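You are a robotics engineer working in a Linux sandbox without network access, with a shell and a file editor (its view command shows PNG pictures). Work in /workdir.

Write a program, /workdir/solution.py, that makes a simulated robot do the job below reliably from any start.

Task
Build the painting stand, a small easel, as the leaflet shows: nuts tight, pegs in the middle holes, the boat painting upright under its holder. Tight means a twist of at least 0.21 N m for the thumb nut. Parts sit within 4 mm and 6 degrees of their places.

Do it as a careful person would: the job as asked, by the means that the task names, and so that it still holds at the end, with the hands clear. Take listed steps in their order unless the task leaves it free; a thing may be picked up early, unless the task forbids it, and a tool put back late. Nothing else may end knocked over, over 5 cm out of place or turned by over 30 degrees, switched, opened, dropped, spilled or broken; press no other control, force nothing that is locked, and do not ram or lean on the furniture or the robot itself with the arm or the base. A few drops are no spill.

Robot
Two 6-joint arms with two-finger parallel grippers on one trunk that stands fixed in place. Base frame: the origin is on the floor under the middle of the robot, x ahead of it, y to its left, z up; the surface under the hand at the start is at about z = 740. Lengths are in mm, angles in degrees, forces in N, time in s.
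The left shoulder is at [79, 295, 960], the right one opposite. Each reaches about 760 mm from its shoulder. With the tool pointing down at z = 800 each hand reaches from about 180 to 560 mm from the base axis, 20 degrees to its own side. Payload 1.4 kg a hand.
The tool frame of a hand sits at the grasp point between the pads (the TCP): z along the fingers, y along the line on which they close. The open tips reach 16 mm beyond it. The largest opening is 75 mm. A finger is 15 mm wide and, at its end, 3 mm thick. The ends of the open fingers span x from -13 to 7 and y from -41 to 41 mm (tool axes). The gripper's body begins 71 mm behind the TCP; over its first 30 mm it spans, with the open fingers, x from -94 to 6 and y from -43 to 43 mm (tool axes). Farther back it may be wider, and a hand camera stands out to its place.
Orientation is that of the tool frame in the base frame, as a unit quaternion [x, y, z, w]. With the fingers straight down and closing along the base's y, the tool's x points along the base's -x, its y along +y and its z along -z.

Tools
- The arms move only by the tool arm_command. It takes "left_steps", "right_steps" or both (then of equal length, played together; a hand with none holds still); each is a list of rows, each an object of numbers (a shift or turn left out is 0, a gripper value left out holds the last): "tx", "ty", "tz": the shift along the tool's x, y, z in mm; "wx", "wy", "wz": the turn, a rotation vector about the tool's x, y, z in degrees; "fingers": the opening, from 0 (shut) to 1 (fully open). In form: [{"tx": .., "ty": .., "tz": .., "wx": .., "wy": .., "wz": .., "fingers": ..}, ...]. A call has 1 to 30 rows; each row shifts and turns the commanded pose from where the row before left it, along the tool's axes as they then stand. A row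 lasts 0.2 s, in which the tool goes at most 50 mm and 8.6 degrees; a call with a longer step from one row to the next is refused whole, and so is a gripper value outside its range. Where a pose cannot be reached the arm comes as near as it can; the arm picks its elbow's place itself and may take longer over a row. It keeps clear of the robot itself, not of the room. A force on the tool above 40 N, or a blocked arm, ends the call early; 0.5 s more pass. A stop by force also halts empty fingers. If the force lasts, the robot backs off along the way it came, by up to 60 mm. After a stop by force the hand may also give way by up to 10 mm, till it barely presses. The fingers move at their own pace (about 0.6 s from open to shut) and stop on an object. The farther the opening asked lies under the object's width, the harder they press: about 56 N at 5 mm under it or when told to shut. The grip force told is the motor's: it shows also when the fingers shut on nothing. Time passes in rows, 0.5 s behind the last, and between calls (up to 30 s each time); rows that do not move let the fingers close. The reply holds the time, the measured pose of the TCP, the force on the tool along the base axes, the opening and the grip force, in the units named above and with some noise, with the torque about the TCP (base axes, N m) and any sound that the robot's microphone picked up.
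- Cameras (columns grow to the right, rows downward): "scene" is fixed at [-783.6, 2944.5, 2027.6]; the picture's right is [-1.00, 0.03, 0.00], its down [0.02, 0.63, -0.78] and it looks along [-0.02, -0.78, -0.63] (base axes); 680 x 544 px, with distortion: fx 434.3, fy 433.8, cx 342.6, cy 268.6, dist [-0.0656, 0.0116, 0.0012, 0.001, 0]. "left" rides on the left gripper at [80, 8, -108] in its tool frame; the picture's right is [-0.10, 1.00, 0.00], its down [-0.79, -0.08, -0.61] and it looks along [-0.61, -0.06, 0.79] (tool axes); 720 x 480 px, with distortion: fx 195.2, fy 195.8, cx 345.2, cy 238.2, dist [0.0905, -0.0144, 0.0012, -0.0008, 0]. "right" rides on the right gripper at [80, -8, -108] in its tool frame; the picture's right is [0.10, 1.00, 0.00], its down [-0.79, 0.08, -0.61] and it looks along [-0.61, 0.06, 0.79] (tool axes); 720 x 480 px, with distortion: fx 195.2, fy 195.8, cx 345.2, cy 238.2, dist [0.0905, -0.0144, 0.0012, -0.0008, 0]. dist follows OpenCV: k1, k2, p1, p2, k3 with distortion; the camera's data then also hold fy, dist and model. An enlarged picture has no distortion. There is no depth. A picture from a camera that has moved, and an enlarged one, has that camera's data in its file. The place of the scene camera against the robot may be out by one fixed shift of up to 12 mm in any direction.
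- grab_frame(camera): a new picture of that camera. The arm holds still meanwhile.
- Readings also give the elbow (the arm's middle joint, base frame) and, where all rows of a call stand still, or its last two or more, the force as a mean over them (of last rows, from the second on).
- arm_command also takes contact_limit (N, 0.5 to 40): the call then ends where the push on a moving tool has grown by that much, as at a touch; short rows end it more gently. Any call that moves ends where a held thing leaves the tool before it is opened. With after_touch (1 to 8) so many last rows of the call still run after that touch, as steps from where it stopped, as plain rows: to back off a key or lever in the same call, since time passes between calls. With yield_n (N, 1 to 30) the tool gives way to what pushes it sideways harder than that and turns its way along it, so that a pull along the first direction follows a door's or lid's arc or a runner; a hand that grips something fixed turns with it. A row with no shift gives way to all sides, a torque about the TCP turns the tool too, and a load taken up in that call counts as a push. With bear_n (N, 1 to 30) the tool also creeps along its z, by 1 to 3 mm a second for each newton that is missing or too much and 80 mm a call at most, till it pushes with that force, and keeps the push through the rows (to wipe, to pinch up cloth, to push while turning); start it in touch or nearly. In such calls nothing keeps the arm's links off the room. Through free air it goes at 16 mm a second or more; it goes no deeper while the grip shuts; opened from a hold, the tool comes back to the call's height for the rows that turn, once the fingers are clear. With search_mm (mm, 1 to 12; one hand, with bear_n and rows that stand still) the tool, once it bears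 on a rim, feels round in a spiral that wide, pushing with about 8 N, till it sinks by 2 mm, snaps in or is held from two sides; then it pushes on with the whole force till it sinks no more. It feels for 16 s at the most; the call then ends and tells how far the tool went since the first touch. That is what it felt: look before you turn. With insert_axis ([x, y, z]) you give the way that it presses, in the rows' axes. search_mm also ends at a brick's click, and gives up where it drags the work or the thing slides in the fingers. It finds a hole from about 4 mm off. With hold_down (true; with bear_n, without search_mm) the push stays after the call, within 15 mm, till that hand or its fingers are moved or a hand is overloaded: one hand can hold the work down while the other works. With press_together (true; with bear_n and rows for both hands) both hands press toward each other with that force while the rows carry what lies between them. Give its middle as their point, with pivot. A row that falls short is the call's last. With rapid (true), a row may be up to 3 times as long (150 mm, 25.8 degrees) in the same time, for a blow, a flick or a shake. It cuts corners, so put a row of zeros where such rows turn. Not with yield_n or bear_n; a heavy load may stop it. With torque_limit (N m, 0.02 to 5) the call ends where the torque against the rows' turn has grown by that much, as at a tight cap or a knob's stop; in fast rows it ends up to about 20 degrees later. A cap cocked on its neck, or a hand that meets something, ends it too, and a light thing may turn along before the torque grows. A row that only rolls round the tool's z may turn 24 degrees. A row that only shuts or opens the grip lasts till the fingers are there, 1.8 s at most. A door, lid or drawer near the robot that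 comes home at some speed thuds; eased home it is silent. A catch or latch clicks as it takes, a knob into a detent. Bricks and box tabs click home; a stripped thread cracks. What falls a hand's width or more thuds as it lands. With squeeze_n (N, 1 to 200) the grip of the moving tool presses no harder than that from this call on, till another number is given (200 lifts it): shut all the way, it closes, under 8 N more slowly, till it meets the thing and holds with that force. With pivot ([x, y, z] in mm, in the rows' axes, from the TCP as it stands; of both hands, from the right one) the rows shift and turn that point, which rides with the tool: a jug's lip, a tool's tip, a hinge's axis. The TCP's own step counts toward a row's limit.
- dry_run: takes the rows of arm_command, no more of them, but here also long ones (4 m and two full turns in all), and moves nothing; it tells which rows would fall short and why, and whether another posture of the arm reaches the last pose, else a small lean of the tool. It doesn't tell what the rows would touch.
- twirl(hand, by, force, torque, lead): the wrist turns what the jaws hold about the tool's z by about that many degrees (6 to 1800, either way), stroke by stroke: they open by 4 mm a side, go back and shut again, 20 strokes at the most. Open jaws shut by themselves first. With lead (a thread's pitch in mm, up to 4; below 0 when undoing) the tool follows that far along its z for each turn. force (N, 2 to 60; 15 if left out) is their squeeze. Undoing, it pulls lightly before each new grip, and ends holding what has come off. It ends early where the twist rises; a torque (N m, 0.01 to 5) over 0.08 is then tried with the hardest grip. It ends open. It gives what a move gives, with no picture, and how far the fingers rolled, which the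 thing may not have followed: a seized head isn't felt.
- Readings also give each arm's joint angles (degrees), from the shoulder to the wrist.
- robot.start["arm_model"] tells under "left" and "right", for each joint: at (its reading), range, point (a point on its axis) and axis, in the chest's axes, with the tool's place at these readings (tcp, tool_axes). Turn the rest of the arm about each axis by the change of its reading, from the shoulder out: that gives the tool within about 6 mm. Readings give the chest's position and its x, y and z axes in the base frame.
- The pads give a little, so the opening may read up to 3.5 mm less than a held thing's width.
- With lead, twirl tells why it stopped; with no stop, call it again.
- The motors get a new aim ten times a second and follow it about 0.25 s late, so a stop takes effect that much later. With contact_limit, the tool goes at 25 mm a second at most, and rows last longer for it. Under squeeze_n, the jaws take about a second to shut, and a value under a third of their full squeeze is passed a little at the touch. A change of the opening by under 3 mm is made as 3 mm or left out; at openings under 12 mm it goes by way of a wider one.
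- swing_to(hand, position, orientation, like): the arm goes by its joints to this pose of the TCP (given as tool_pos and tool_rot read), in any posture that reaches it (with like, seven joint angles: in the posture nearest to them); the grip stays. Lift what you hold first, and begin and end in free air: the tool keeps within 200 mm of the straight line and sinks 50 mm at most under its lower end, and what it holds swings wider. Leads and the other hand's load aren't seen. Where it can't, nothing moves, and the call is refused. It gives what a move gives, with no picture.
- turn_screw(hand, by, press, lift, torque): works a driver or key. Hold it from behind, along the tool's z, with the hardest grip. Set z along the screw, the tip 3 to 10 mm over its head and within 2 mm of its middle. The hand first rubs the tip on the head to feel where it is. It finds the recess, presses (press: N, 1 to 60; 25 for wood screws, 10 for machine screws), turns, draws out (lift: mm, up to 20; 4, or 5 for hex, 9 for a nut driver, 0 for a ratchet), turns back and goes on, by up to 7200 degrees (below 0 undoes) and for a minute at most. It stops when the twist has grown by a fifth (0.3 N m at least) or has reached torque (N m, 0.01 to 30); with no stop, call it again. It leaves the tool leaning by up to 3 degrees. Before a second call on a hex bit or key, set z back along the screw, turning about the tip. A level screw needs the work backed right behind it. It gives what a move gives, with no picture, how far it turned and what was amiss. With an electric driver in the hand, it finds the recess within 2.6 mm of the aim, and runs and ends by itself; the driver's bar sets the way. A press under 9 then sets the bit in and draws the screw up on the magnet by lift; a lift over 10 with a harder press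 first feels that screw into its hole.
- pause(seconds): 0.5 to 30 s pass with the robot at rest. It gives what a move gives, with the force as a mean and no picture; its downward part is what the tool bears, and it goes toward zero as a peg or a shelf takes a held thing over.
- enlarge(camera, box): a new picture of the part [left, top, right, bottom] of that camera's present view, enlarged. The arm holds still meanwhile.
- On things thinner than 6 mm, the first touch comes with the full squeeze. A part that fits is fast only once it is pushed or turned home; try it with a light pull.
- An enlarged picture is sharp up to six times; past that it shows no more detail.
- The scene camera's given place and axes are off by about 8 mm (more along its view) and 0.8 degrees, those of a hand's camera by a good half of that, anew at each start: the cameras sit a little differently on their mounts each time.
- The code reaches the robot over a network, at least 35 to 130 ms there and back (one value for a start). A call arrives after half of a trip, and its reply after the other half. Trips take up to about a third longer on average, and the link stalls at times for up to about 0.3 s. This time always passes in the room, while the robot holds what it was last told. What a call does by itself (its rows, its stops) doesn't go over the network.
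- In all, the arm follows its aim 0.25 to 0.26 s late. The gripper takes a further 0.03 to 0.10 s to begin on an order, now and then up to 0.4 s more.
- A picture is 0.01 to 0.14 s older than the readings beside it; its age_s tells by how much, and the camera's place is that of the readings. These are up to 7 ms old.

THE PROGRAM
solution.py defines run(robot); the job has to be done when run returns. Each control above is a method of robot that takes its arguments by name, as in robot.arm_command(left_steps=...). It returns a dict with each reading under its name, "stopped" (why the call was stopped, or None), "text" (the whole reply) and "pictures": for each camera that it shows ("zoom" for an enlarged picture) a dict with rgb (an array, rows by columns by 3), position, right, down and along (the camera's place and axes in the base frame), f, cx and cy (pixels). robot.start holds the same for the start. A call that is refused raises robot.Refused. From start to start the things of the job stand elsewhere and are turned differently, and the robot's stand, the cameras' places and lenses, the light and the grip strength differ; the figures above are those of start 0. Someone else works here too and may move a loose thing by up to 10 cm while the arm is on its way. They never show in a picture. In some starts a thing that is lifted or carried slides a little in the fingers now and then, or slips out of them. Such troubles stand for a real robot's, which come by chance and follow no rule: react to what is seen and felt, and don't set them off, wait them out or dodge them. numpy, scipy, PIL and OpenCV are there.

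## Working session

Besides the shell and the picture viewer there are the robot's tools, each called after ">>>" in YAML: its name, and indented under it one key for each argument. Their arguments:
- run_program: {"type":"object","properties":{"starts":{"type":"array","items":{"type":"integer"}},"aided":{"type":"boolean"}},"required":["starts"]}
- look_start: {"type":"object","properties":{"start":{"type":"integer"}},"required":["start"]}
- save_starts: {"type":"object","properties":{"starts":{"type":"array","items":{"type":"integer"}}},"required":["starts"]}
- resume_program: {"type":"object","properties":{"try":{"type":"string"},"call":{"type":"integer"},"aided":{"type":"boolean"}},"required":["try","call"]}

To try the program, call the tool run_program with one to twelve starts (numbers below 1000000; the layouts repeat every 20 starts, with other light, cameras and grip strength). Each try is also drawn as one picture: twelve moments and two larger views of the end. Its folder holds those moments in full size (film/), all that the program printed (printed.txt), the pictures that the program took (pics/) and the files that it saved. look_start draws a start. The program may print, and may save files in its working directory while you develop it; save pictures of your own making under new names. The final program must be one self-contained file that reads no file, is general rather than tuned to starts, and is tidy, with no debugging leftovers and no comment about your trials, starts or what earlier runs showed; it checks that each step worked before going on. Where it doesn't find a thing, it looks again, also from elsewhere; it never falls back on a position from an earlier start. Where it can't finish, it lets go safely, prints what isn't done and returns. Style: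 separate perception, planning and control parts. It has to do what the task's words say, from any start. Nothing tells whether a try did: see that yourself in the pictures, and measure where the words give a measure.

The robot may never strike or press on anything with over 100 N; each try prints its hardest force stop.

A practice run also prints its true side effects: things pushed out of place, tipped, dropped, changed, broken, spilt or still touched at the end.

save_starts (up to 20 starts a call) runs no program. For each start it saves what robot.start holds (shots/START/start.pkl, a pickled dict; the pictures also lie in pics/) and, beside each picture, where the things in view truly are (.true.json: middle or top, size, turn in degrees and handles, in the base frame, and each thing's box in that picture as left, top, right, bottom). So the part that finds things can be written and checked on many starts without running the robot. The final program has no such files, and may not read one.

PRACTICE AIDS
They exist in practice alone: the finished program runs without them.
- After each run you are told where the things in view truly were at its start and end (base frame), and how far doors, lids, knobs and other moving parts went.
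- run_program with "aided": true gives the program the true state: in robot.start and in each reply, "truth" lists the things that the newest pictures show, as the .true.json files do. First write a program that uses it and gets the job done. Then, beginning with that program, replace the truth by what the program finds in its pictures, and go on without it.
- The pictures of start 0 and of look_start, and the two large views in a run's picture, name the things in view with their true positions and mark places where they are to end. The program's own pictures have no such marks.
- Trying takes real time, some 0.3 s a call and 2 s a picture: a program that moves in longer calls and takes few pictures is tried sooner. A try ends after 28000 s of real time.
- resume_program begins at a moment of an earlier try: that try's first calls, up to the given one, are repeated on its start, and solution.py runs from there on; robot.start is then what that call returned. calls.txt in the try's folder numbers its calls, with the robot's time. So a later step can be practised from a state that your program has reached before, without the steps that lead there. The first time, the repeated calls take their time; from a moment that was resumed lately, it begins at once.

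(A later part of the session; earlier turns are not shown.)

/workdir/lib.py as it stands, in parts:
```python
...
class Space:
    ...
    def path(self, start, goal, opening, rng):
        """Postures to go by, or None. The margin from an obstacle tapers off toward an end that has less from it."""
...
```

```bash
cd /workdir && sed -n '2560,2790p' solution.py; sed -n '1698,1742p' solution.py
```

```text
        self.slide_in(hand, seat, pose, seat.thread - 5)
        hand.relax()
        return True

    def start_nut(self, hand, seat, home):
        """Set the held nut on its stud, again and again till it has caught the thread."""
        for _ in range(5):
            if np.linalg.norm(self.offset(hand.load, seat, home) - seat.thread * seat.way) > 4:
                self.insert(hand, seat, home)
            if self.catch_thread(hand, seat, home):
                return
        self.line_up(hand, seat, home, (seat.depths[0] + 6,))     # turned back, it is sure to be free
        raise Trouble("the nut does not catch its thread")

    def stroke(self, hand, seat):
        """The tool poses by which a hand can turn the nut at a seat."""
        space = Space(hand, self.scene.bodies(but=self.scene.named("nut")), later=True)
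        return strokes(space, self.easel.pose @ seat.pose @ shift(z=1))

    def hand_over(self, move, seat):
        """Let the other hand take the place of one that can hardly turn a started nut."""
        tools = self.stroke(move.hand.other, seat)
        if len(self.stroke(move.hand, seat)) < min(len(tools) - 3, 14):
            move.hand.withdraw()
            move.hand.bound = ()
            self.park(move.hand)
            move.hand, move.pick = move.hand.other, inv(self.easel.pose @ move.pose) @ tools[0]
            self.go(move.hand, move.hand.solve(backed(tools[0], 45)), spread(move.width))

    def screw_down(self, hand, seat, nut, home):
        """Run a started nut down stroke by stroke, and tighten it."""
        self.look_at(hand, nut, seat, seat.thread)
        if np.linalg.norm(self.offset(nut, seat, home) - seat.thread / 2 * seat.way) > 8:
            self.threaded = False
            raise Trouble("the nut has not stayed on its stud")
        self.park(hand.other)
        tools = self.stroke(hand, seat)
        if len(tools) < 6:
            raise Trouble("the nut is out of reach")
        free, open_width = [], hand.opening
        for _ in range(int(500 / len(tools))):
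            self.regrip(hand, tools, 0, open_width, 25)
            if not hand.play(hand.solve(tools[1:]), torque_limit=SNUG):
                free.append(self.twist(hand, seat))
            elif self.gets_tight(hand, seat, tools, open_width, np.median(free or [0.12])):
                return
        raise Trouble("the nut does not get tight")

    def twist(self, hand, seat):
        """The torque in N m against a clockwise turn about a seat's axis."""
        lever = hand.tool()[:3, 3] - apply(self.easel.pose, seat.tips[0])
        return (hand.torque + np.cross(lever / 1000, hand.force)) @ self.way(seat)

    def regrip(self, hand, tools, first, open_width, squeeze):
        """Open, go to this place of a stroke, and take hold of the nut again."""
        hand.grip(open_width)
        here = int(np.argmin([gap(hand.tool(), tool)[1] for tool in tools]))
        if max(gap(hand.tool(), tools[here])) > 8:
            hand.line(tools[here])
        hand.play(hand.solve(tools[np.linspace(here, first, abs(here - first) + 1).round().astype(int)]))
        hand.glide(tools[first], [PAD], Z, (0,), within=1.5, tries=1)
        hand.grip(0, squeeze_n=squeeze)
        if abs(hand.width - NUT.size[0]) > 4:
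            raise Trouble("the nut is not between the fingers")

    def tighten(self, hand, seat, tools, free):
        """Turn the held nut by small steps through these poses till the twist is well over what is asked,
        bearing down so that the easel does not turn along. Returns the twist that it got to."""
        lead, twists = hand.aim - hand.q + hand.lean(-7 * self.way(seat), apply(hand.tool(), PAD)), [0.0, 0.0]
        for tool in (blend(a, b, share / 3) for a, b in zip(tools, tools[1:]) for share in (1, 2, 3)):
            hand.play([hand.solve(tool) + lead] * 3)
            twists.append(self.twist(hand, seat) - free)
            if np.mean(twists[-3:]) > TIGHT:
                break
        hand.relax()
        return np.mean(twists[-3:])

    def gets_tight(self, hand, seat, tools, open_width, free):
        """Tighten a nut that resists. The arm's own friction can feign a twist at one place of
        a stroke, so it has to show at both ends, one after the other. Returns whether it did."""
        last = 0.0
        for first in (0, len(tools) - 5) * 3:
            self.regrip(hand, tools, first, open_width, 200)
            twist = self.tighten(hand, seat, tools[first:first + 5], free)
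            if twist < 0.1 or min(twist, last) > TIGHT - 0.03:
                return twist > 0.1
            last = twist
        return False

    def sits(self, hand, seat, thing, home):
        """Look at a part that was let go. Returns whether it sits in its place."""
        self.scene.put(thing, self.easel.pose @ home, doubt(2.5, 2, shift(*thing.shape.middle)))
        self.look_at(hand, thing, seat, seat.depths[-1] / 2)
        offset, out = self.offset(thing, seat, home), self.out(thing, seat, home)
        if seat.loose:
            centred = abs(offset[0]) < 3 and abs(offset[1]) < 5 and self.level(thing, seat, home)
        else:
            centred = np.linalg.norm(offset - out * seat.way) < seat.slack
        return centred and -6 < out < 3 and gap(self.easel.pose @ home, thing.pose)[1] < 7

    def bring_home(self, move, seat):
        """Put the held part in and let it go. One that will not go in is drawn out again."""
        hand, home = move.hand, move.pose
        tools = [self.tool_at(hand, seat.out(out) @ home) for out in (*np.arange(0, seat.depths[0], 60), seat.depths[0] + 12)]
        hand.bound = hand.solve(np.array([*tools, backed(tools[0], 45)]))
        try:
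            self.check_hold(hand)
            (self.start_nut if seat.twist else self.insert)(hand, seat, home)
            if seat.loose:
                self.settle(hand, seat, home)
            move.pick = move.tool = inv(move.thing.place.pose)
        except Slipped as slip:
            print("Trouble:", slip)
        except Trouble:
            if not self.threaded:
                self.failures.append((seat, hand))
                self.draw_back(hand, seat, home, seat.depths[0] + 12)
                raise
        self.release(hand)
        if not self.threaded:
            hand.withdraw()

    def come_with_part(self, seat):
        """Come up to a seat with its part. One that was left on the easel is taken
        up again where it is, unless it needs no more pushing in."""
        move = self.move
        if move and move.thing in self.scene.things and move.thing.aloft:
            self.park(move.hand.other)
            self.scene.put(move.thing, self.easel.pose @ move.pose, doubt(0, 0))
            self.go(move.hand, move.hand.solve(backed(move.thing.pose @ move.pick, 45)), spread(move.width))
            if self.sits(move.hand, seat, move.thing, move.pose):
                self.threaded = bool(seat.twist)
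            elif not self.threaded:
                self.seize(move)
        else:
            handicaps = {hand: 5 * self.failures.count((seat, hand)) + (seat.twist and 3 * max(16 - len(self.stroke(hand, seat)), 0))
                         for hand in self.hands}
            move = self.fetch(self.scene.named(seat.kind.name), seat.goal(self.easel.pose, handicaps))
            move.pose = inv(self.easel.pose) @ move.pose @ turn(Z, seat.twist)
            self.move, self.threaded = move, False
            self.go(move.hand, move.hand.solve(self.tool_at(move.hand, shift(*seat.entry) @ move.pose)))
        return move

    def fit(self, seat):
        """Bring a part to its seat and see that it sits there; from then on it is one with the easel."""
        move = self.come_with_part(seat)
        thing, home = move.thing, seat.sag @ (seat.pose if seat.loose else move.pose)
        if move.hand.load:
            self.bring_home(move, seat)
        if self.threaded:
            self.hand_over(move, seat)
        hand = move.hand
        if self.threaded:
            try:
                self.screw_down(hand, seat, thing, home)
            finally:
                hand.grip(spread(move.width))
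                hand.withdraw()
        hand.bound = ()
        if not self.sits(hand, seat, thing, home) or (seat.twist and not self.threaded):
            raise Trouble(f"the {seat.kind.name} does not sit in its place")
        self.scene.remove(thing)
        self.easel.shape = self.easel.shape.joined(thing.shape, home)

    def press_home(self, seat):
        """Push a peg fully in again with the shut fingertips; laying the ledge on may have drawn it out."""
        plan = poke(self.scene, self.hands, self.easel.pose @ seat.sag @ seat.pose)
        if plan is None:
            return print("A peg is out of the fingertips' reach.")
        hand, tool = plan[0], inv(self.easel.pose) @ plan[1]
        self.park(hand.other)
        self.go(hand, hand.solve(self.easel.pose @ seat.out(40) @ tool), 0)
        self.scene.loosen(self.easel, on_table(self.easel.pose, 3, 1.5))
        if not self.scene.sight(hand.picture_of(apply(self.easel.pose, seat.tips), 70), self.easel):
            self.inspect(self.easel)
            self.park(hand.other)
            self.go(hand, hand.solve(self.easel.pose @ seat.out(40) @ tool))
        hand.glide(self.easel.pose @ tool, FINGER_ENDS, self.way(seat), (25, 18, 12), within=1.0, tries=3)
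        hand.shove(self.easel.pose @ tool, self.way(seat), seat.force)
        hand.line(self.easel.pose @ seat.out(40) @ tool)
        self.scene.loosen(self.easel, on_table(self.easel.pose, 3, 1.5))
        self.scene.sight(hand.picture_of(apply(self.easel.pose, seat.tips), 70), self.easel)

    def recover(self):
        """Empty the hands, make sure of where the easel stands, and find what is lost.
        A base that has been moved while still bare is set up anew."""
        self.stand_back()
        for easel in self.scene.named("base"):
            self.inspect(easel)
        while self.scene.lost:
            thing = self.scene.lost[0]
            try:
                self.search(thing)
            except Trouble:
                if not (self.move and thing is self.move.thing):
                    raise
                self.scene.lost.remove(thing)     # not on the table, so it is looked for on the easel once more
                self.scene.add(thing)
        if self.site is not None and self.easel.shape is BASE and np.dot(gap(self.site, self.easel.pose), (1, 3)) > 30:
            self.set_up()
            self.gather()


# =============================================================================
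# The job
# =============================================================================

def persist(builder, step, remedy, attempts):
    """Do a step, with a remedy after each trouble. Returns whether it got done."""
    for attempt in range(attempts):
        try:
            if attempt or builder.scene.lost:
                remedy()
            step()
            return True
        except (Trouble, builder.robot.Refused) as trouble:
            print("Trouble:", trouble)
    return False


def run(robot):
    builder = Builder(robot)
    steps = [("finding the parts", builder.survey), ("base", builder.set_up), ("laying the parts ready", builder.gather),
             *((name, functools.partial(builder.fit, seat)) for name, seat in SEATS.items())]
    steps[-2:-2] = [(f"{side} peg pressed home", functools.partial(builder.press_home, SEATS[f"{side} peg"])) for side in SIDES]
    while steps and persist(builder, steps[0][1], builder.recover, 10):
        steps.pop(0)
    if not persist(builder, builder.stand_back, lambda: None, 3):
        print("The hands could not be brought clear.")
    print("Not done: " + ", ".join(name for name, _ in steps) if steps else "The stand is built.")
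class Seat:
    """A part's place on the easel. It goes in against the way, pushed with up to force. The points in
    tips lead; they meet the easel when the part is still as far out as depths tells. A loose part is only
    laid on, coming from the front. A part that is screwed on gets its first twist as it comes, and stays
    out by what the thread has yet to draw. Once let go, a part may sag."""

    def __init__(self, kind, pose, way, tips, depths, force, loose=False, leans=(0,), twist=0, thread=0.0, sag=np.eye(4)):
        self.kind, self.pose, self.way = KINDS[kind], BEAM @ pose, BEAM[:3, :3] @ way
        self.tips, self.depths, self.force = apply(self.pose, np.reshape(tips, (-1, 3))), depths, force
        self.loose, self.leans, self.twist, self.thread, self.sag = loose, leans, twist, thread, sag
        self.slack = 6.5 if loose or twist else 9.5   # mm that it may seem to be aside when it is in
        self.entry = self.way * (depths[0] + 12) - 12 * loose * BEAM[:3, 1]

    def goal(self, easel, handicaps):
        poses = [easel @ self.pose @ turn(X, lean) @ same for lean in self.leans for same in self.kind.alike]
        merits = np.repeat(-0.1 * np.abs(self.leans), len(self.kind.alike))
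        return Goal(poses, easel[:3, :3] @ self.entry, merits, self.twist, handicaps)

    def out(self, mm):
        return shift(*self.way * mm)


UPRIGHT_TOP = 190 - SOCKET_DEPTH
HOLE = 75 - SOCKET_DEPTH
ENDS = [(-SPAN, 0, 0), (SPAN, 0, 0)]
DROOP = about(BEAM @ shift(0, -9.5, HOLE), turn(X, 3))      # the pegs have play in their holes
SIDES = {"left": -SPAN, "right": SPAN}
SEATS = {
    **{f"{side} upright": Seat("upright", shift(x, -0.5, -SOCKET_DEPTH), Z, (0, 0, 0), [SOCKET_DEPTH], 6) for side, x in SIDES.items()},
    "rail": Seat("rail", shift(0, -0.5, UPRIGHT_TOP), Z, ENDS, [21], 5),
    **{f"{side} nut": Seat("nut", shift(x, -0.5, UPRIGHT_TOP + 14), Z, (0, 0, 0), [7], 4, twist=60, thread=5.7) for side, x in SIDES.items()},
    "mast": Seat("mast", shift(0, -0.5, -SOCKET_DEPTH), Z, (0, 0, 0), [UPRIGHT_TOP + 14 + SOCKET_DEPTH, SOCKET_DEPTH], 6),
    **{f"{side} peg": Seat("peg", shift(x, -67.5, HOLE) @ LYING, -Y, 75 * Z, [17], 4, sag=DROOP) for side, x in SIDES.items()},
    "ledge": Seat("ledge", shift(0, -32.5, HOLE - 1.9), Z, ENDS, [12], 3, loose=True, leans=(0, 4, 8), sag=DROOP),
    "painting": Seat("painting", shift(0, -20.5, HOLE + 18.1), Z, [(-65, 0, 0), (65, 0, 0)], [9], 3, loose=True),
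    "holder": Seat("holder", shift(0, -11.5, HOLE + 191.1), Z, (0, 11, 7), [37], 4)}


# =============================================================================
# Planning: free spots on the table
# =============================================================================

STAYING = ("leaflet", "painting", "painting rest", "peg", "peg rest")     # not to be moved out of the way
CLEAR = 12.0                                      # mm that the base needs all round
```

```bash
cd /workdir && head -3 runs/076_start164/calls.txt | cut -c1-200; grep -n "enlarge" runs/076_start164/calls.txt | awk -F: '{print $2}' | tail -130 | cut -c1-60 | awk '{printf "%s | ", $0} END {print ""}' | cut -c1-200; ls runs/076_start164/pics | tail -8; cat dev/off.py | head -60; cat mont.py
```

```text
1 1.6 s pause
2 1.7 s grab_frame
3 1.9 s grab_frame
732 1241.7 s enlarge | 733 1241.9 s enlarge | 737 1251.7 s enlarge | 740 1257.1 s enlarge | 755 1273.7 s enlarge | 756 1273.9 s enlarge | 759 1277.7 s enlarge | 764 1289.1 s enlarge | 771 1296.7 s enl
980_zoom.json
980_zoom.png
986_zoom.json
986_zoom.png
989_zoom.json
989_zoom.png
995_zoom.json
995_zoom.png
import sys; sys.path.insert(0,'/workdir')
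exec(open('/workdir/lib.py').read()+open('/workdir/dev/harness.py').read())
def ld(f):
    import pickle
    class U(pickle.Unpickler):
        def persistent_load(s,p): return None if p[0]=='r' else {'g':globals(),'k':KINDS,'s':SEATS}[p[0]][p[1]]
        def find_class(s,m,n): return globals()[n] if m in('solution','__main__','program') else super().find_class(m,n)
    return U(open(glob.glob('/workdir/runs/'+f)[0],'rb')).load()
import json,re
from PIL import Image
def shot_of(hand,p,width=None):
    d=json.load(open(p[:-3]+'json')); d['rgb']=np.array(Image.open(p).convert('RGB'))
    hand.q=joints(hand.side,camera_pose(d)@inv(hand.seat)); hand.width=width or hand.width
    return Shot(d,hand,(hand,hand.other))
def cp_of(run,name):
    for f in glob.glob(f'/workdir/runs/{run}/cp_*'):
        w,n,nm=undump(f)
        if nm==name:
            for t in w.scene.things: t.__dict__.setdefault('unmoved',False); t.__dict__.setdefault('missed',[]); t.__dict__.setdefault('sought',0)
            return w
def pics_of(run,lo,hi):
    R='/workdir/runs/'+run
    calls=[int(l.split()[0]) for l in open(R+'/calls.txt') if 'enlarge' in l]
    pics=sorted(glob.glob(R+'/pics/*_zoom.png'),key=lambda f:int(os.path.basename(f).split('_')[0]))
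    return [p for c,p in zip(calls,pics) if lo<=c<=hi]
import sys,cv2,numpy as np
out=sys.argv[1]; nc=int(sys.argv[2]); sc=float(sys.argv[3]); fs=sys.argv[4:]
ims=[cv2.imread(f) for f in fs]
h=max(i.shape[0] for i in ims); w=max(i.shape[1] for i in ims)
nr=(len(ims)+nc-1)//nc
M=np.zeros((nr*h,nc*w,3),np.uint8)
for k,i in enumerate(ims):
    i=i.copy(); cv2.putText(i,fs[k][-28:],(3,14),0,0.5,(0,255,255),1)
    M[k//nc*h:k//nc*h+i.shape[0],k%nc*w:k%nc*w+i.shape[1]]=i
cv2.imwrite(out,cv2.resize(M,None,fx=sc,fy=sc,interpolation=cv2.INTER_AREA if sc<1 else cv2.INTER_CUBIC))
```

```bash
cd /workdir && cat > dev/zl.py <<'E'
import sys,glob,os,json,numpy as np
R='/workdir/runs/'+sys.argv[1]; lo,hi=float(sys.argv[2]),float(sys.argv[3])
calls=[(int(l.split()[0]),float(l.split()[1])) for l in open(R+'/calls.txt') if 'enlarge' in l]
pics=sorted(glob.glob(R+'/pics/*_zoom.png'),key=lambda f:int(os.path.basename(f).split('_')[0]))
for (c,t),p in zip(calls,pics):
    if lo<=t<=hi:
        d=json.load(open(p[:-3]+'json'))
        print(c,t,os.path.basename(p)[:-9],np.round(d['position']).astype(int).tolist(),np.round(d['along'],1).tolist())
E
python3 dev/zl.py 076_start164 1480 1990 | awk '{printf "%s\n",$0}' | tr -d ' ,' | head -0; python3 dev/zl.py 076_start164 1480 1990 | cut -c1-60
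```

```text
894 1481.1 954 [47, -103, 1067] [0.9, 0.2, -0.4]
898 1490.9 958 [167, -291, 908] [0.3, 0.9, 0.1]
904 1503.5 964 [49, -102, 1074] [0.9, 0.2, -0.4]
907 1511.1 967 [294, -256, 1066] [-0.3, 0.9, -0.2]
910 1517.7 971 [106, -143, 898] [0.7, 0.7, 0.3]
919 1535.8 980 [135, 222, 1161] [0.6, -0.6, -0.4]
925 1545.8 986 [68, -101, 1099] [0.9, 0.0, -0.5]
928 1552.5 989 [232, -220, 909] [0.5, 0.8, 0.2]
934 1558.1 995 [311, 122, 995] [-0.2, -0.6, -0.8]
940 1563.8 1001 [315, 121, 1017] [-0.2, -0.6, -0.8]
943 1571.5 1004 [74, -102, 1104] [0.9, 0.0, -0.4]
946 1579.9 1007 [173, -293, 925] [0.3, 0.9, 0.1]
962 1597.2 1023 [303, 130, 995] [-0.2, -0.6, -0.8]
963 1597.5 1024 [303, 130, 994] [-0.2, -0.6, -0.8]
966 1605.5 1028 [46, -104, 1070] [0.9, 0.2, -0.4]
970 1616.0 1032 [327, -256, 1067] [-0.3, 0.8, -0.5]
973 1623.3 1035 [178, -200, 901] [0.7, 0.7, 0.2]
978 1631.5 1040 [49, -104, 1074] [0.9, 0.2, -0.4]
981 1637.5 1043 [205, -214, 898] [0.3, 0.9, 0.1]
990 1655.6 1052 [102, 173, 1161] [0.7, -0.5, -0.4]
996 1665.7 1058 [135, -128, 991] [0.9, 0.3, -0.3]
999 1673.1 1061 [328, -230, 918] [-0.3, 1.0, -0.0]
1002 1681.0 1064 [68, -101, 1098] [0.9, 0.0, -0.4]
1010 1688.5 1073 [322, 125, 994] [-0.3, -0.6, -0.8]
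1016 1694.2 1079 [328, 123, 1018] [-0.3, -0.6, -0.8]
1019 1696.4 1082 [74, -102, 1106] [0.9, 0.0, -0.4]
1022 1703.2 1085 [209, -215, 905] [0.3, 0.9, 0.3]
1040 1722.5 1103 [306, 135, 994] [-0.2, -0.6, -0.8]
1041 1724.3 1104 [306, 135, 994] [-0.2, -0.6, -0.8]
1044 1731.3 1107 [44, -103, 1068] [0.9, 0.2, -0.4]
1047 1737.8 1110 [202, -212, 894] [0.3, 0.9, 0.1]
1052 1746.2 1115 [134, -129, 988] [0.9, 0.3, -0.3]
1055 1751.1 1118 [110, -65, 1153] [0.8, -0.0, -0.6]
1064 1767.6 1127 [102, 174, 1162] [0.8, -0.5, -0.4]
1070 1777.9 1134 [134, -128, 992] [0.9, 0.3, -0.3]
1073 1785.1 1137 [328, -229, 921] [-0.3, 1.0, -0.0]
1077 1795.0 1141 [110, -65, 1156] [0.8, -0.0, -0.6]
1083 1801.1 1147 [312, 129, 993] [-0.2, -0.6, -0.8]
1089 1806.8 1153 [319, 127, 1016] [-0.2, -0.6, -0.8]
1092 1813.2 1156 [91, -168, 1078] [0.7, 0.7, -0.3]
1095 1820.9 1159 [267, -232, 846] [0.1, 0.9, 0.3]
1109 1836.7 1173 [302, 137, 991] [-0.2, -0.6, -0.7]
1110 1838.7 1174 [302, 137, 991] [-0.2, -0.6, -0.7]
1113 1846.5 1177 [46, -104, 1072] [0.9, 0.2, -0.4]
1116 1848.9 1180 [46, -103, 1071] [0.9, 0.2, -0.4]
1119 1856.4 1183 [269, -225, 914] [-0.1, 1.0, -0.0]
1122 1861.8 1186 [107, -145, 895] [0.7, 0.7, 0.1]
1128 1867.3 1193 [304, 136, 1009] [-0.2, -0.6, -0.7]
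1131 1873.4 1196 [49, -102, 1082] [0.9, 0.2, -0.4]
1134 1879.7 1199 [205, -212, 908] [0.3, 0.9, 0.1]
1149 1896.1 1214 [305, 140, 987] [-0.2, -0.7, -0.7]
1150 1898.1 1215 [305, 140, 987] [-0.2, -0.7, -0.7]
1153 1904.8 1218 [45, -103, 1072] [0.9, 0.2, -0.4]
1156 1910.3 1221 [104, -145, 895] [0.7, 0.7, 0.1]
1159 1917.1 1224 [312, -199, 982] [-0.5, 0.8, -0.4]
1163 1929.1 1228 [108, -63, 1148] [0.8, -0.0, -0.6]
1169 1934.7 1234 [308, 139, 1006] [-0.2, -0.7, -0.7]
1172 1940.1 1237 [71, -102, 1109] [0.9, 0.0, -0.4]
1175 1946.9 1240 [235, -219, 919] [0.5, 0.8, 0.2]
1178 1953.6 1243 [51, -102, 1086] [0.9, 0.2, -0.4]
1194 1971.8 1260 [308, 145, 979] [-0.2, -0.7, -0.7]
1195 1973.9 1261 [308, 145, 978] [-0.2, -0.7, -0.7]
1198 1976.3 1264 [45, -102, 1071] [0.9, 0.2, -0.5]
1201 1978.7 1267 [45, -100, 1070] [0.9, 0.2, -0.4]
1204 1985.7 1270 [210, -209, 914] [0.2, 1.0, -0.1]
```

```bash
cd /workdir && P=runs/076_start164/pics; python3 mont.py v/a.png 3 0.6 $P/967_zoom.png $P/971_zoom.png $P/989_zoom.png $P/1061_zoom.png $P/1137_zoom.png $P/1183_zoom.png $P/1224_zoom.png $P/1270_zoom.png $P/1267_zoom.png; python3 dev/zl.py 076_start164 1986 2040 | cut -c1-60
```

```text
1209 1995.5 1275 [134, -128, 989] [0.9, 0.3, -0.3]
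1212 2002.6 1278 [295, -214, 964] [-0.3, 1.0, -0.0]
1216 2012.0 1282 [112, -62, 1154] [0.8, -0.0, -0.6]
1221 2021.5 1287 [114, 201, 904] [0.9, -0.3, -0.3]
1236 2039.4 1302 [116, 198, 899] [0.9, -0.3, -0.2]
```

View /workdir/v/a.png

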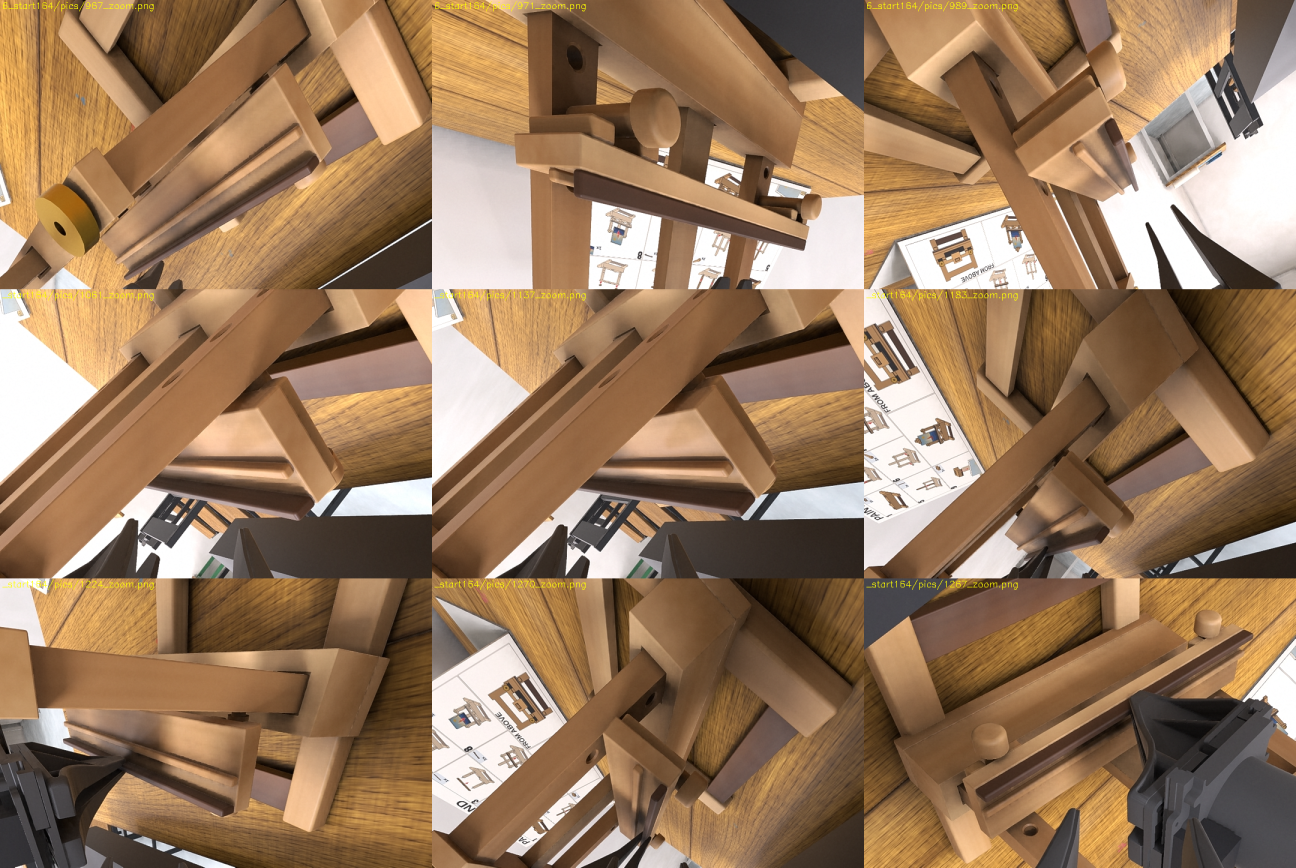

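```bash
cd /workdir && P=runs/076_start164/pics; python3 mont.py v/a.png 2 0.9 $P/971_zoom.png $P/986_zoom.png $P/1058_zoom.png $P/1134_zoom.png $P/1221_zoom.png $P/1275_zoom.png; grep -n "LEDGE" -A4 solution.py | head -30; sed -n '/^894 /,/^1215 /p' runs/076_start164/calls.txt | awk '{print $4}' | sort | uniq -c
```

```text
228:LEDGE = Shape([box((-125, 125), (-22, 22), (8, 20)), box((-125, 125), (-22, -17), (20, 29), "dark"),
229-               box((-125, 125), (-5.8, -1), (20, 23.7)),
230-               *both(box((81.7, 92.8), (-21, 14.7), (0, 8))), *both(box((107.5, 119), (-21, 14.7), (0, 8)))])
231-PAINTING = Shape([box((-65, 65), (-8, 8), (0, 180), "canvas")])
232-HOLDER = Shape([box((-28, 28), (-26, 26), (7, 22.6)), box((-28, 28), (-26, -21), (0, 7), "dark"),
--
272:    Kind("ledge", LEDGE, [turn(X, angle) for angle in (0, 90, -90, 193)]),
273-    Kind("rail", RAIL, [turn(X, 0), turn(X, 90)], ROUND[::6]),
274-    Kind("upright", UPRIGHT, lying(0, 90), ROUND[::6]),
275-    Kind("holder", HOLDER, [turn(X, 0), DOWN, turn(X, 90), turn(X, -90), turn(Y, 90), turn(Y, -90)]),
276-    Kind("peg rack", PEG_REST.joined(PEG, RACKED[0]).joined(PEG, RACKED[1])),
    194 arm_command
     61 dry_run
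     67 enlarge
```

View /workdir/v/a.png

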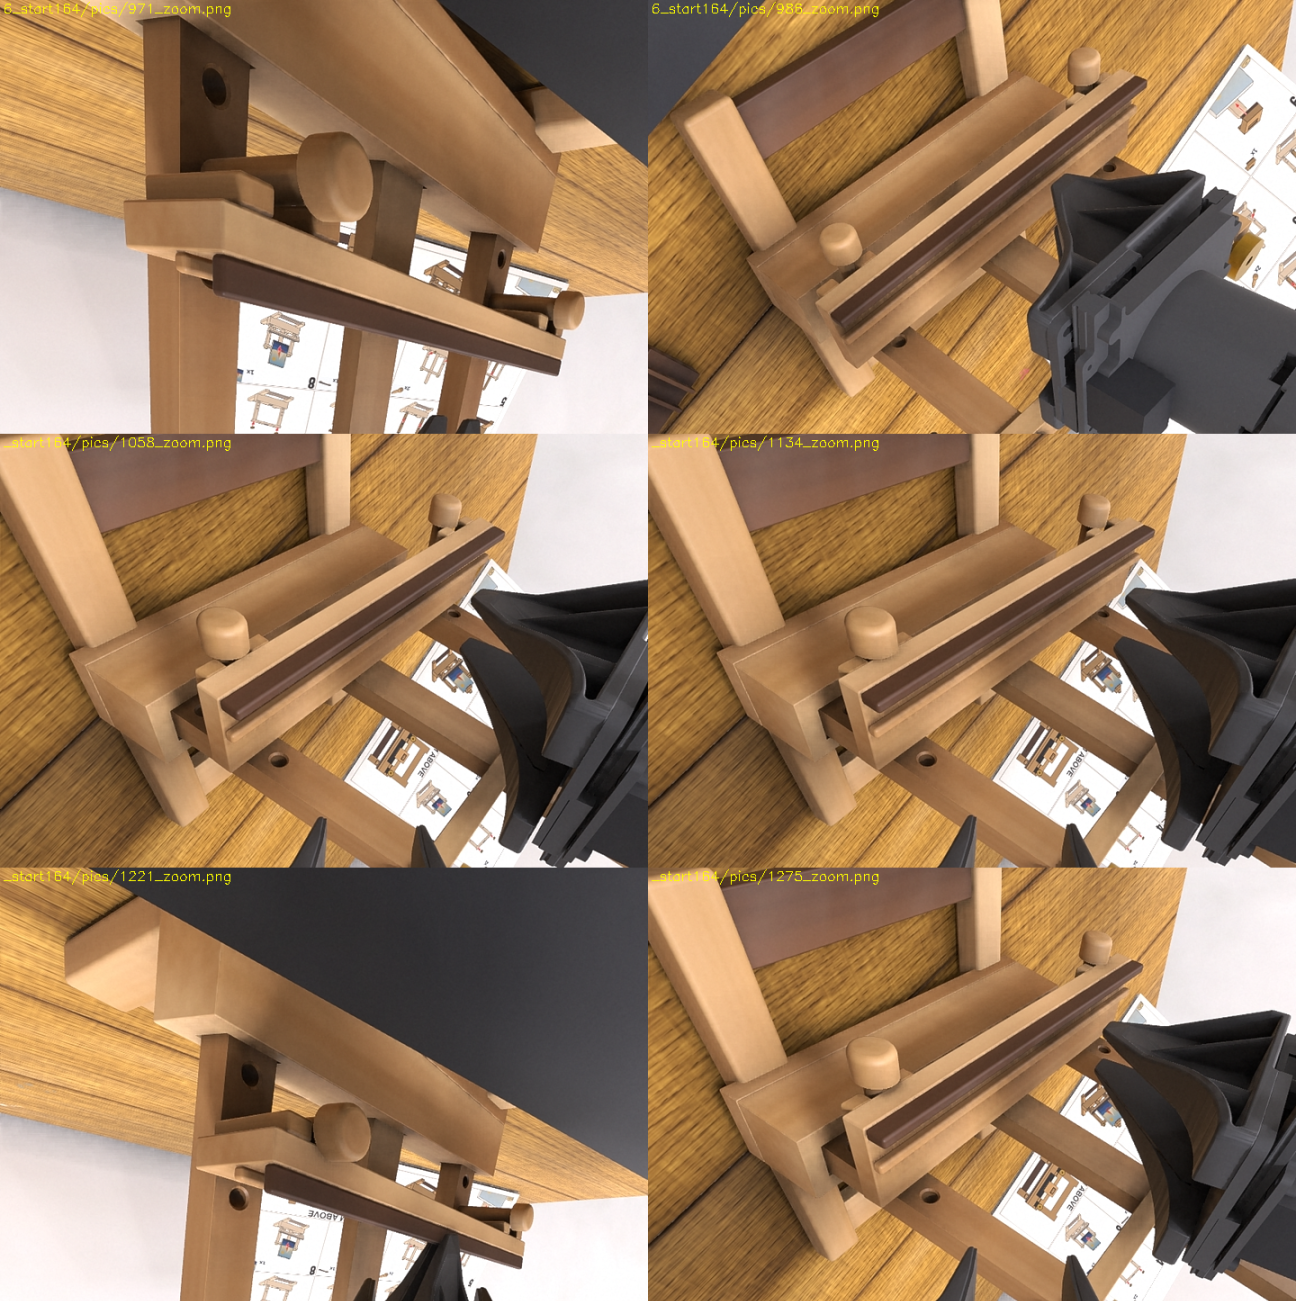

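```bash
cd /workdir && python3 dev/zl.py 076_start165 1650 1900 | cut -c1-60
```

```text
1014 1651.4 1076 [173, 70, 957] [1.0, 0.3, 0.1]
1017 1655.8 1079 [185, 228, 955] [0.8, -0.5, -0.1]
1028 1667.3 1090 [396, -44, 1038] [-0.1, 1.0, -0.2]
1029 1667.5 1091 [396, -44, 1038] [-0.1, 1.0, -0.2]
1032 1669.5 1094 [202, 223, 982] [0.8, -0.5, -0.1]
1035 1675.0 1097 [203, 64, 991] [0.8, 0.6, -0.2]
1050 1689.4 1112 [395, -41, 1038] [-0.1, 1.0, -0.2]
1051 1689.5 1113 [395, -41, 1038] [-0.1, 1.0, -0.2]
1054 1691.5 1116 [204, 65, 991] [0.8, 0.6, -0.2]
1057 1697.1 1119 [222, 255, 984] [0.7, -0.7, -0.3]
1071 1709.8 1134 [393, -42, 1038] [-0.1, 1.0, -0.2]
1072 1709.9 1135 [393, -42, 1038] [-0.1, 1.0, -0.2]
1075 1714.0 1138 [259, 248, 1018] [0.3, -0.9, -0.4]
1079 1722.3 1142 [228, 77, 1023] [0.6, 0.5, -0.6]
1084 1728.4 1147 [206, 63, 990] [0.8, 0.6, -0.2]
1087 1735.1 1150 [218, 237, 985] [0.5, -0.8, -0.2]
1094 1749.3 1157 [398, -269, 911] [0.6, 0.3, -0.8]
1102 1757.3 1165 [396, -274, 902] [0.6, 0.3, -0.8]
1105 1761.0 1168 [301, -367, 902] [-0.0, 0.6, -0.8]
1112 1769.4 1175 [297, -368, 908] [-0.0, 0.6, -0.8]
1119 1786.7 1182 [300, -125, 831] [-0.1, -1.0, -0.1]
1126 1794.5 1190 [298, -138, 819] [-0.1, -1.0, -0.1]
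1129 1800.1 1193 [257, 144, 1144] [1.0, -0.1, -0.3]
1130 1800.3 1194 [257, 144, 1144] [1.0, -0.1, -0.3]
1133 1806.8 1197 [164, -18, 1164] [1.0, 0.1, -0.0]
1136 1813.7 1200 [348, -143, 1149] [-0.0, 1.0, 0.0]
1139 1821.3 1203 [127, 27, 1095] [1.0, 0.1, 0.1]
1155 1837.6 1219 [248, 143, 1084] [1.0, -0.0, -0.2]
1156 1837.8 1220 [248, 144, 1084] [1.0, -0.0, -0.2]
1159 1841.3 1223 [231, 144, 1124] [1.0, -0.1, -0.2]
```

```bash
cd /workdir && P=runs/076_start165/pics; python3 mont.py v/a.png 2 0.8 $P/1200_zoom.png $P/1203_zoom.png $P/1147_zoom.png $P/1142_zoom.png
```

```text
(no output)
```

View /workdir/v/a.png

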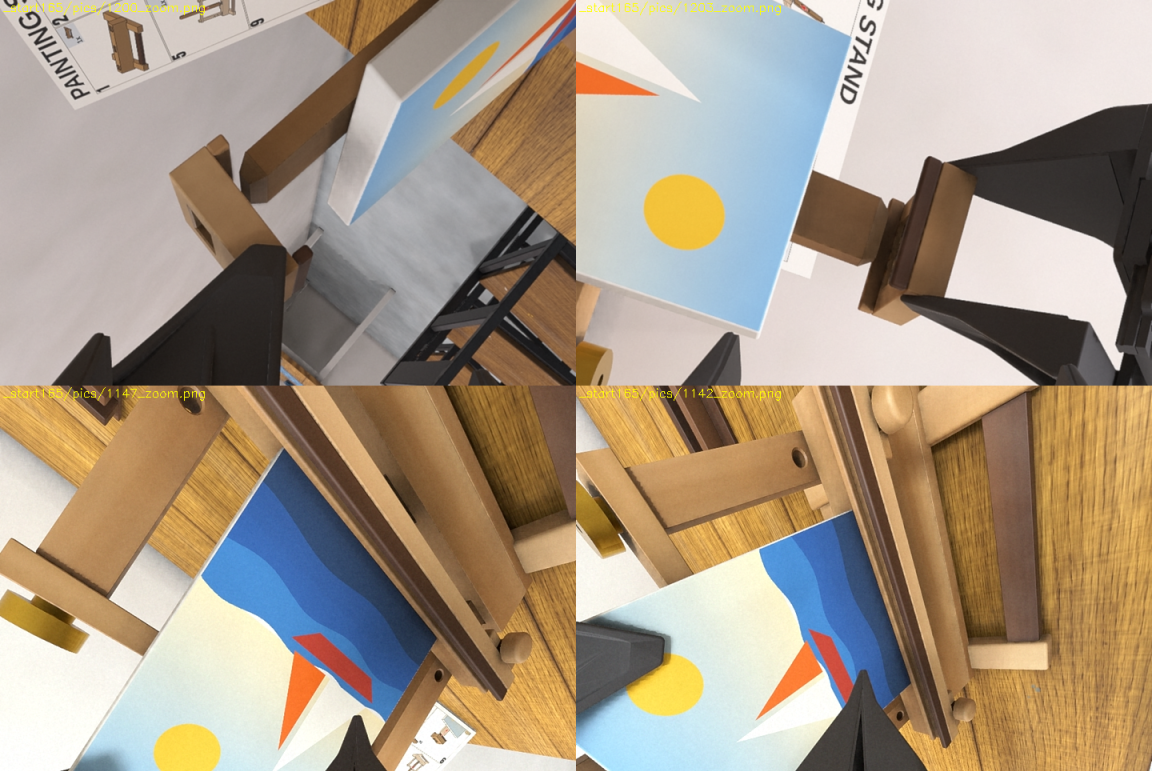

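```bash
cd /workdir && awk 'length>140 {print FILENAME": "FNR": "$0}' src/*.py | grep -v '#D$'; echo; grep -n -i "trial\|start [0-9]\|earlier\|debug\|todo\|xxx\|run [0-9]\|observed\|practice\|tested" solution.py; echo; sed -n '1,60p' solution.py; grep -n -A1 "^# ====" solution.py | grep "# [A-Z]"
```

```text
src/62_grasp.py: 44:         "nut": lambda: ([row for yaw in (0, 10, 20) for z, merit, depths in ((9.5, 0, (10, 12.5)), (11.3, -2.5, (12.5,)), (7, -2.5, (12.5,)))
src/62_grasp.py: 216:         move.then = Move(merit, self.thing, taker, self.tools[take], self.tools[take], self.widths[take], spread(self.widths[take]), stops[which[take]])
src/64_steps.py: 37:     **{f"{side} nut": Seat("nut", shift(x, -0.5, UPRIGHT_TOP + 14), Z, (0, 0, 0), [7], 4, twist=60, thread=5.7) for side, x in SIDES.items()},
src/66_spots.py: 66:     return np.max([np.minimum(leeway(hand.solve(sites[:, None] @ tools)).max(1), 12) - 5 * (hand.side * y < -100) for hand in hands], axis=0)


"""Build the painting stand from its kit.

Perception  The parts' shapes are fitted to edges in the hand cameras' pictures. One estimator
            holds the poses of all things together with the errors of arms and cameras.
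Planning    Grasps, stops on the way, free paths and viewpoints are chosen from that estimate.
Control     Each part is taken, aimed by sight, pushed in gently and looked at once it is let go.
            A step that fails is tried again after a fresh look; what stays undone is printed.

The order is the leaflet's: uprights, rail, thumb nuts, mast, pegs, ledge, painting, holder.
"""

import functools
import itertools
import math

import cv2
import numpy as np
from scipy import ndimage
from scipy.linalg import block_diag
from scipy.spatial import ConvexHull
from scipy.spatial.transform import Rotation
from scipy.special import softmax

# =============================================================================
# Geometry: poses are 4 x 4 matrices, lengths are in mm and angles in degrees
# =============================================================================

X, Y, Z = np.eye(3)


def unit(v):
    return np.asarray(v, float) / np.linalg.norm(v)


def cross_matrix(v):
    return np.array([[0, -v[2], v[1]], [v[2], 0, -v[0]], [-v[1], v[0], 0]])


def shift(x=0.0, y=0.0, z=0.0):
    """A shift; arrays give a stack of poses, here and in what follows."""
    T = np.zeros(np.broadcast(x, y, z).shape + (4, 4)) + np.eye(4)
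    T[..., 0, 3], T[..., 1, 3], T[..., 2, 3] = x, y, z
    return T


def turn(axis, degrees):
    K = np.zeros((4, 4))
    K[:3, :3] = cross_matrix(unit(axis))
    angle = np.radians(degrees)[..., None, None]
    return np.eye(4) + np.sin(angle) * K + (1 - np.cos(angle)) * (K @ K)


def frame(x, z, origin=(0, 0, 0)):
    """The pose with this z axis and an x axis as near to x as can be."""
    T = shift(*origin)
    T[:3, 2] = unit(z)
    T[:3, 1] = unit(np.cross(z, x))
    T[:3, 0] = np.cross(T[:3, 1], T[:3, 2])
    return T

25-# Geometry: poses are 4 x 4 matrices, lengths are in mm and angles in degrees
196-# The kit. A part's x is the easel's width, its -y the front and its z is up.
283-# The robot's build
377-# Perception: pictures, and fitting the parts' edges to them
606-# Perception: where the hands and the things truly are, from all sightings
780-# Perception: finding parts anywhere on the table
902-# Perception: the things on the table and in the hands
1238-# Planning: free postures, paths and viewpoints
1396-# Planning: grasps, and the way of a part to its place
1695-# Planning: where each part belongs, in the easel's own axes
1737-# Planning: free spots on the table
1826-# Control: moving one hand
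2039-# Control: looking, taking and laying down
2304-# Control: fitting the parts to the easel
2764-# The job
```

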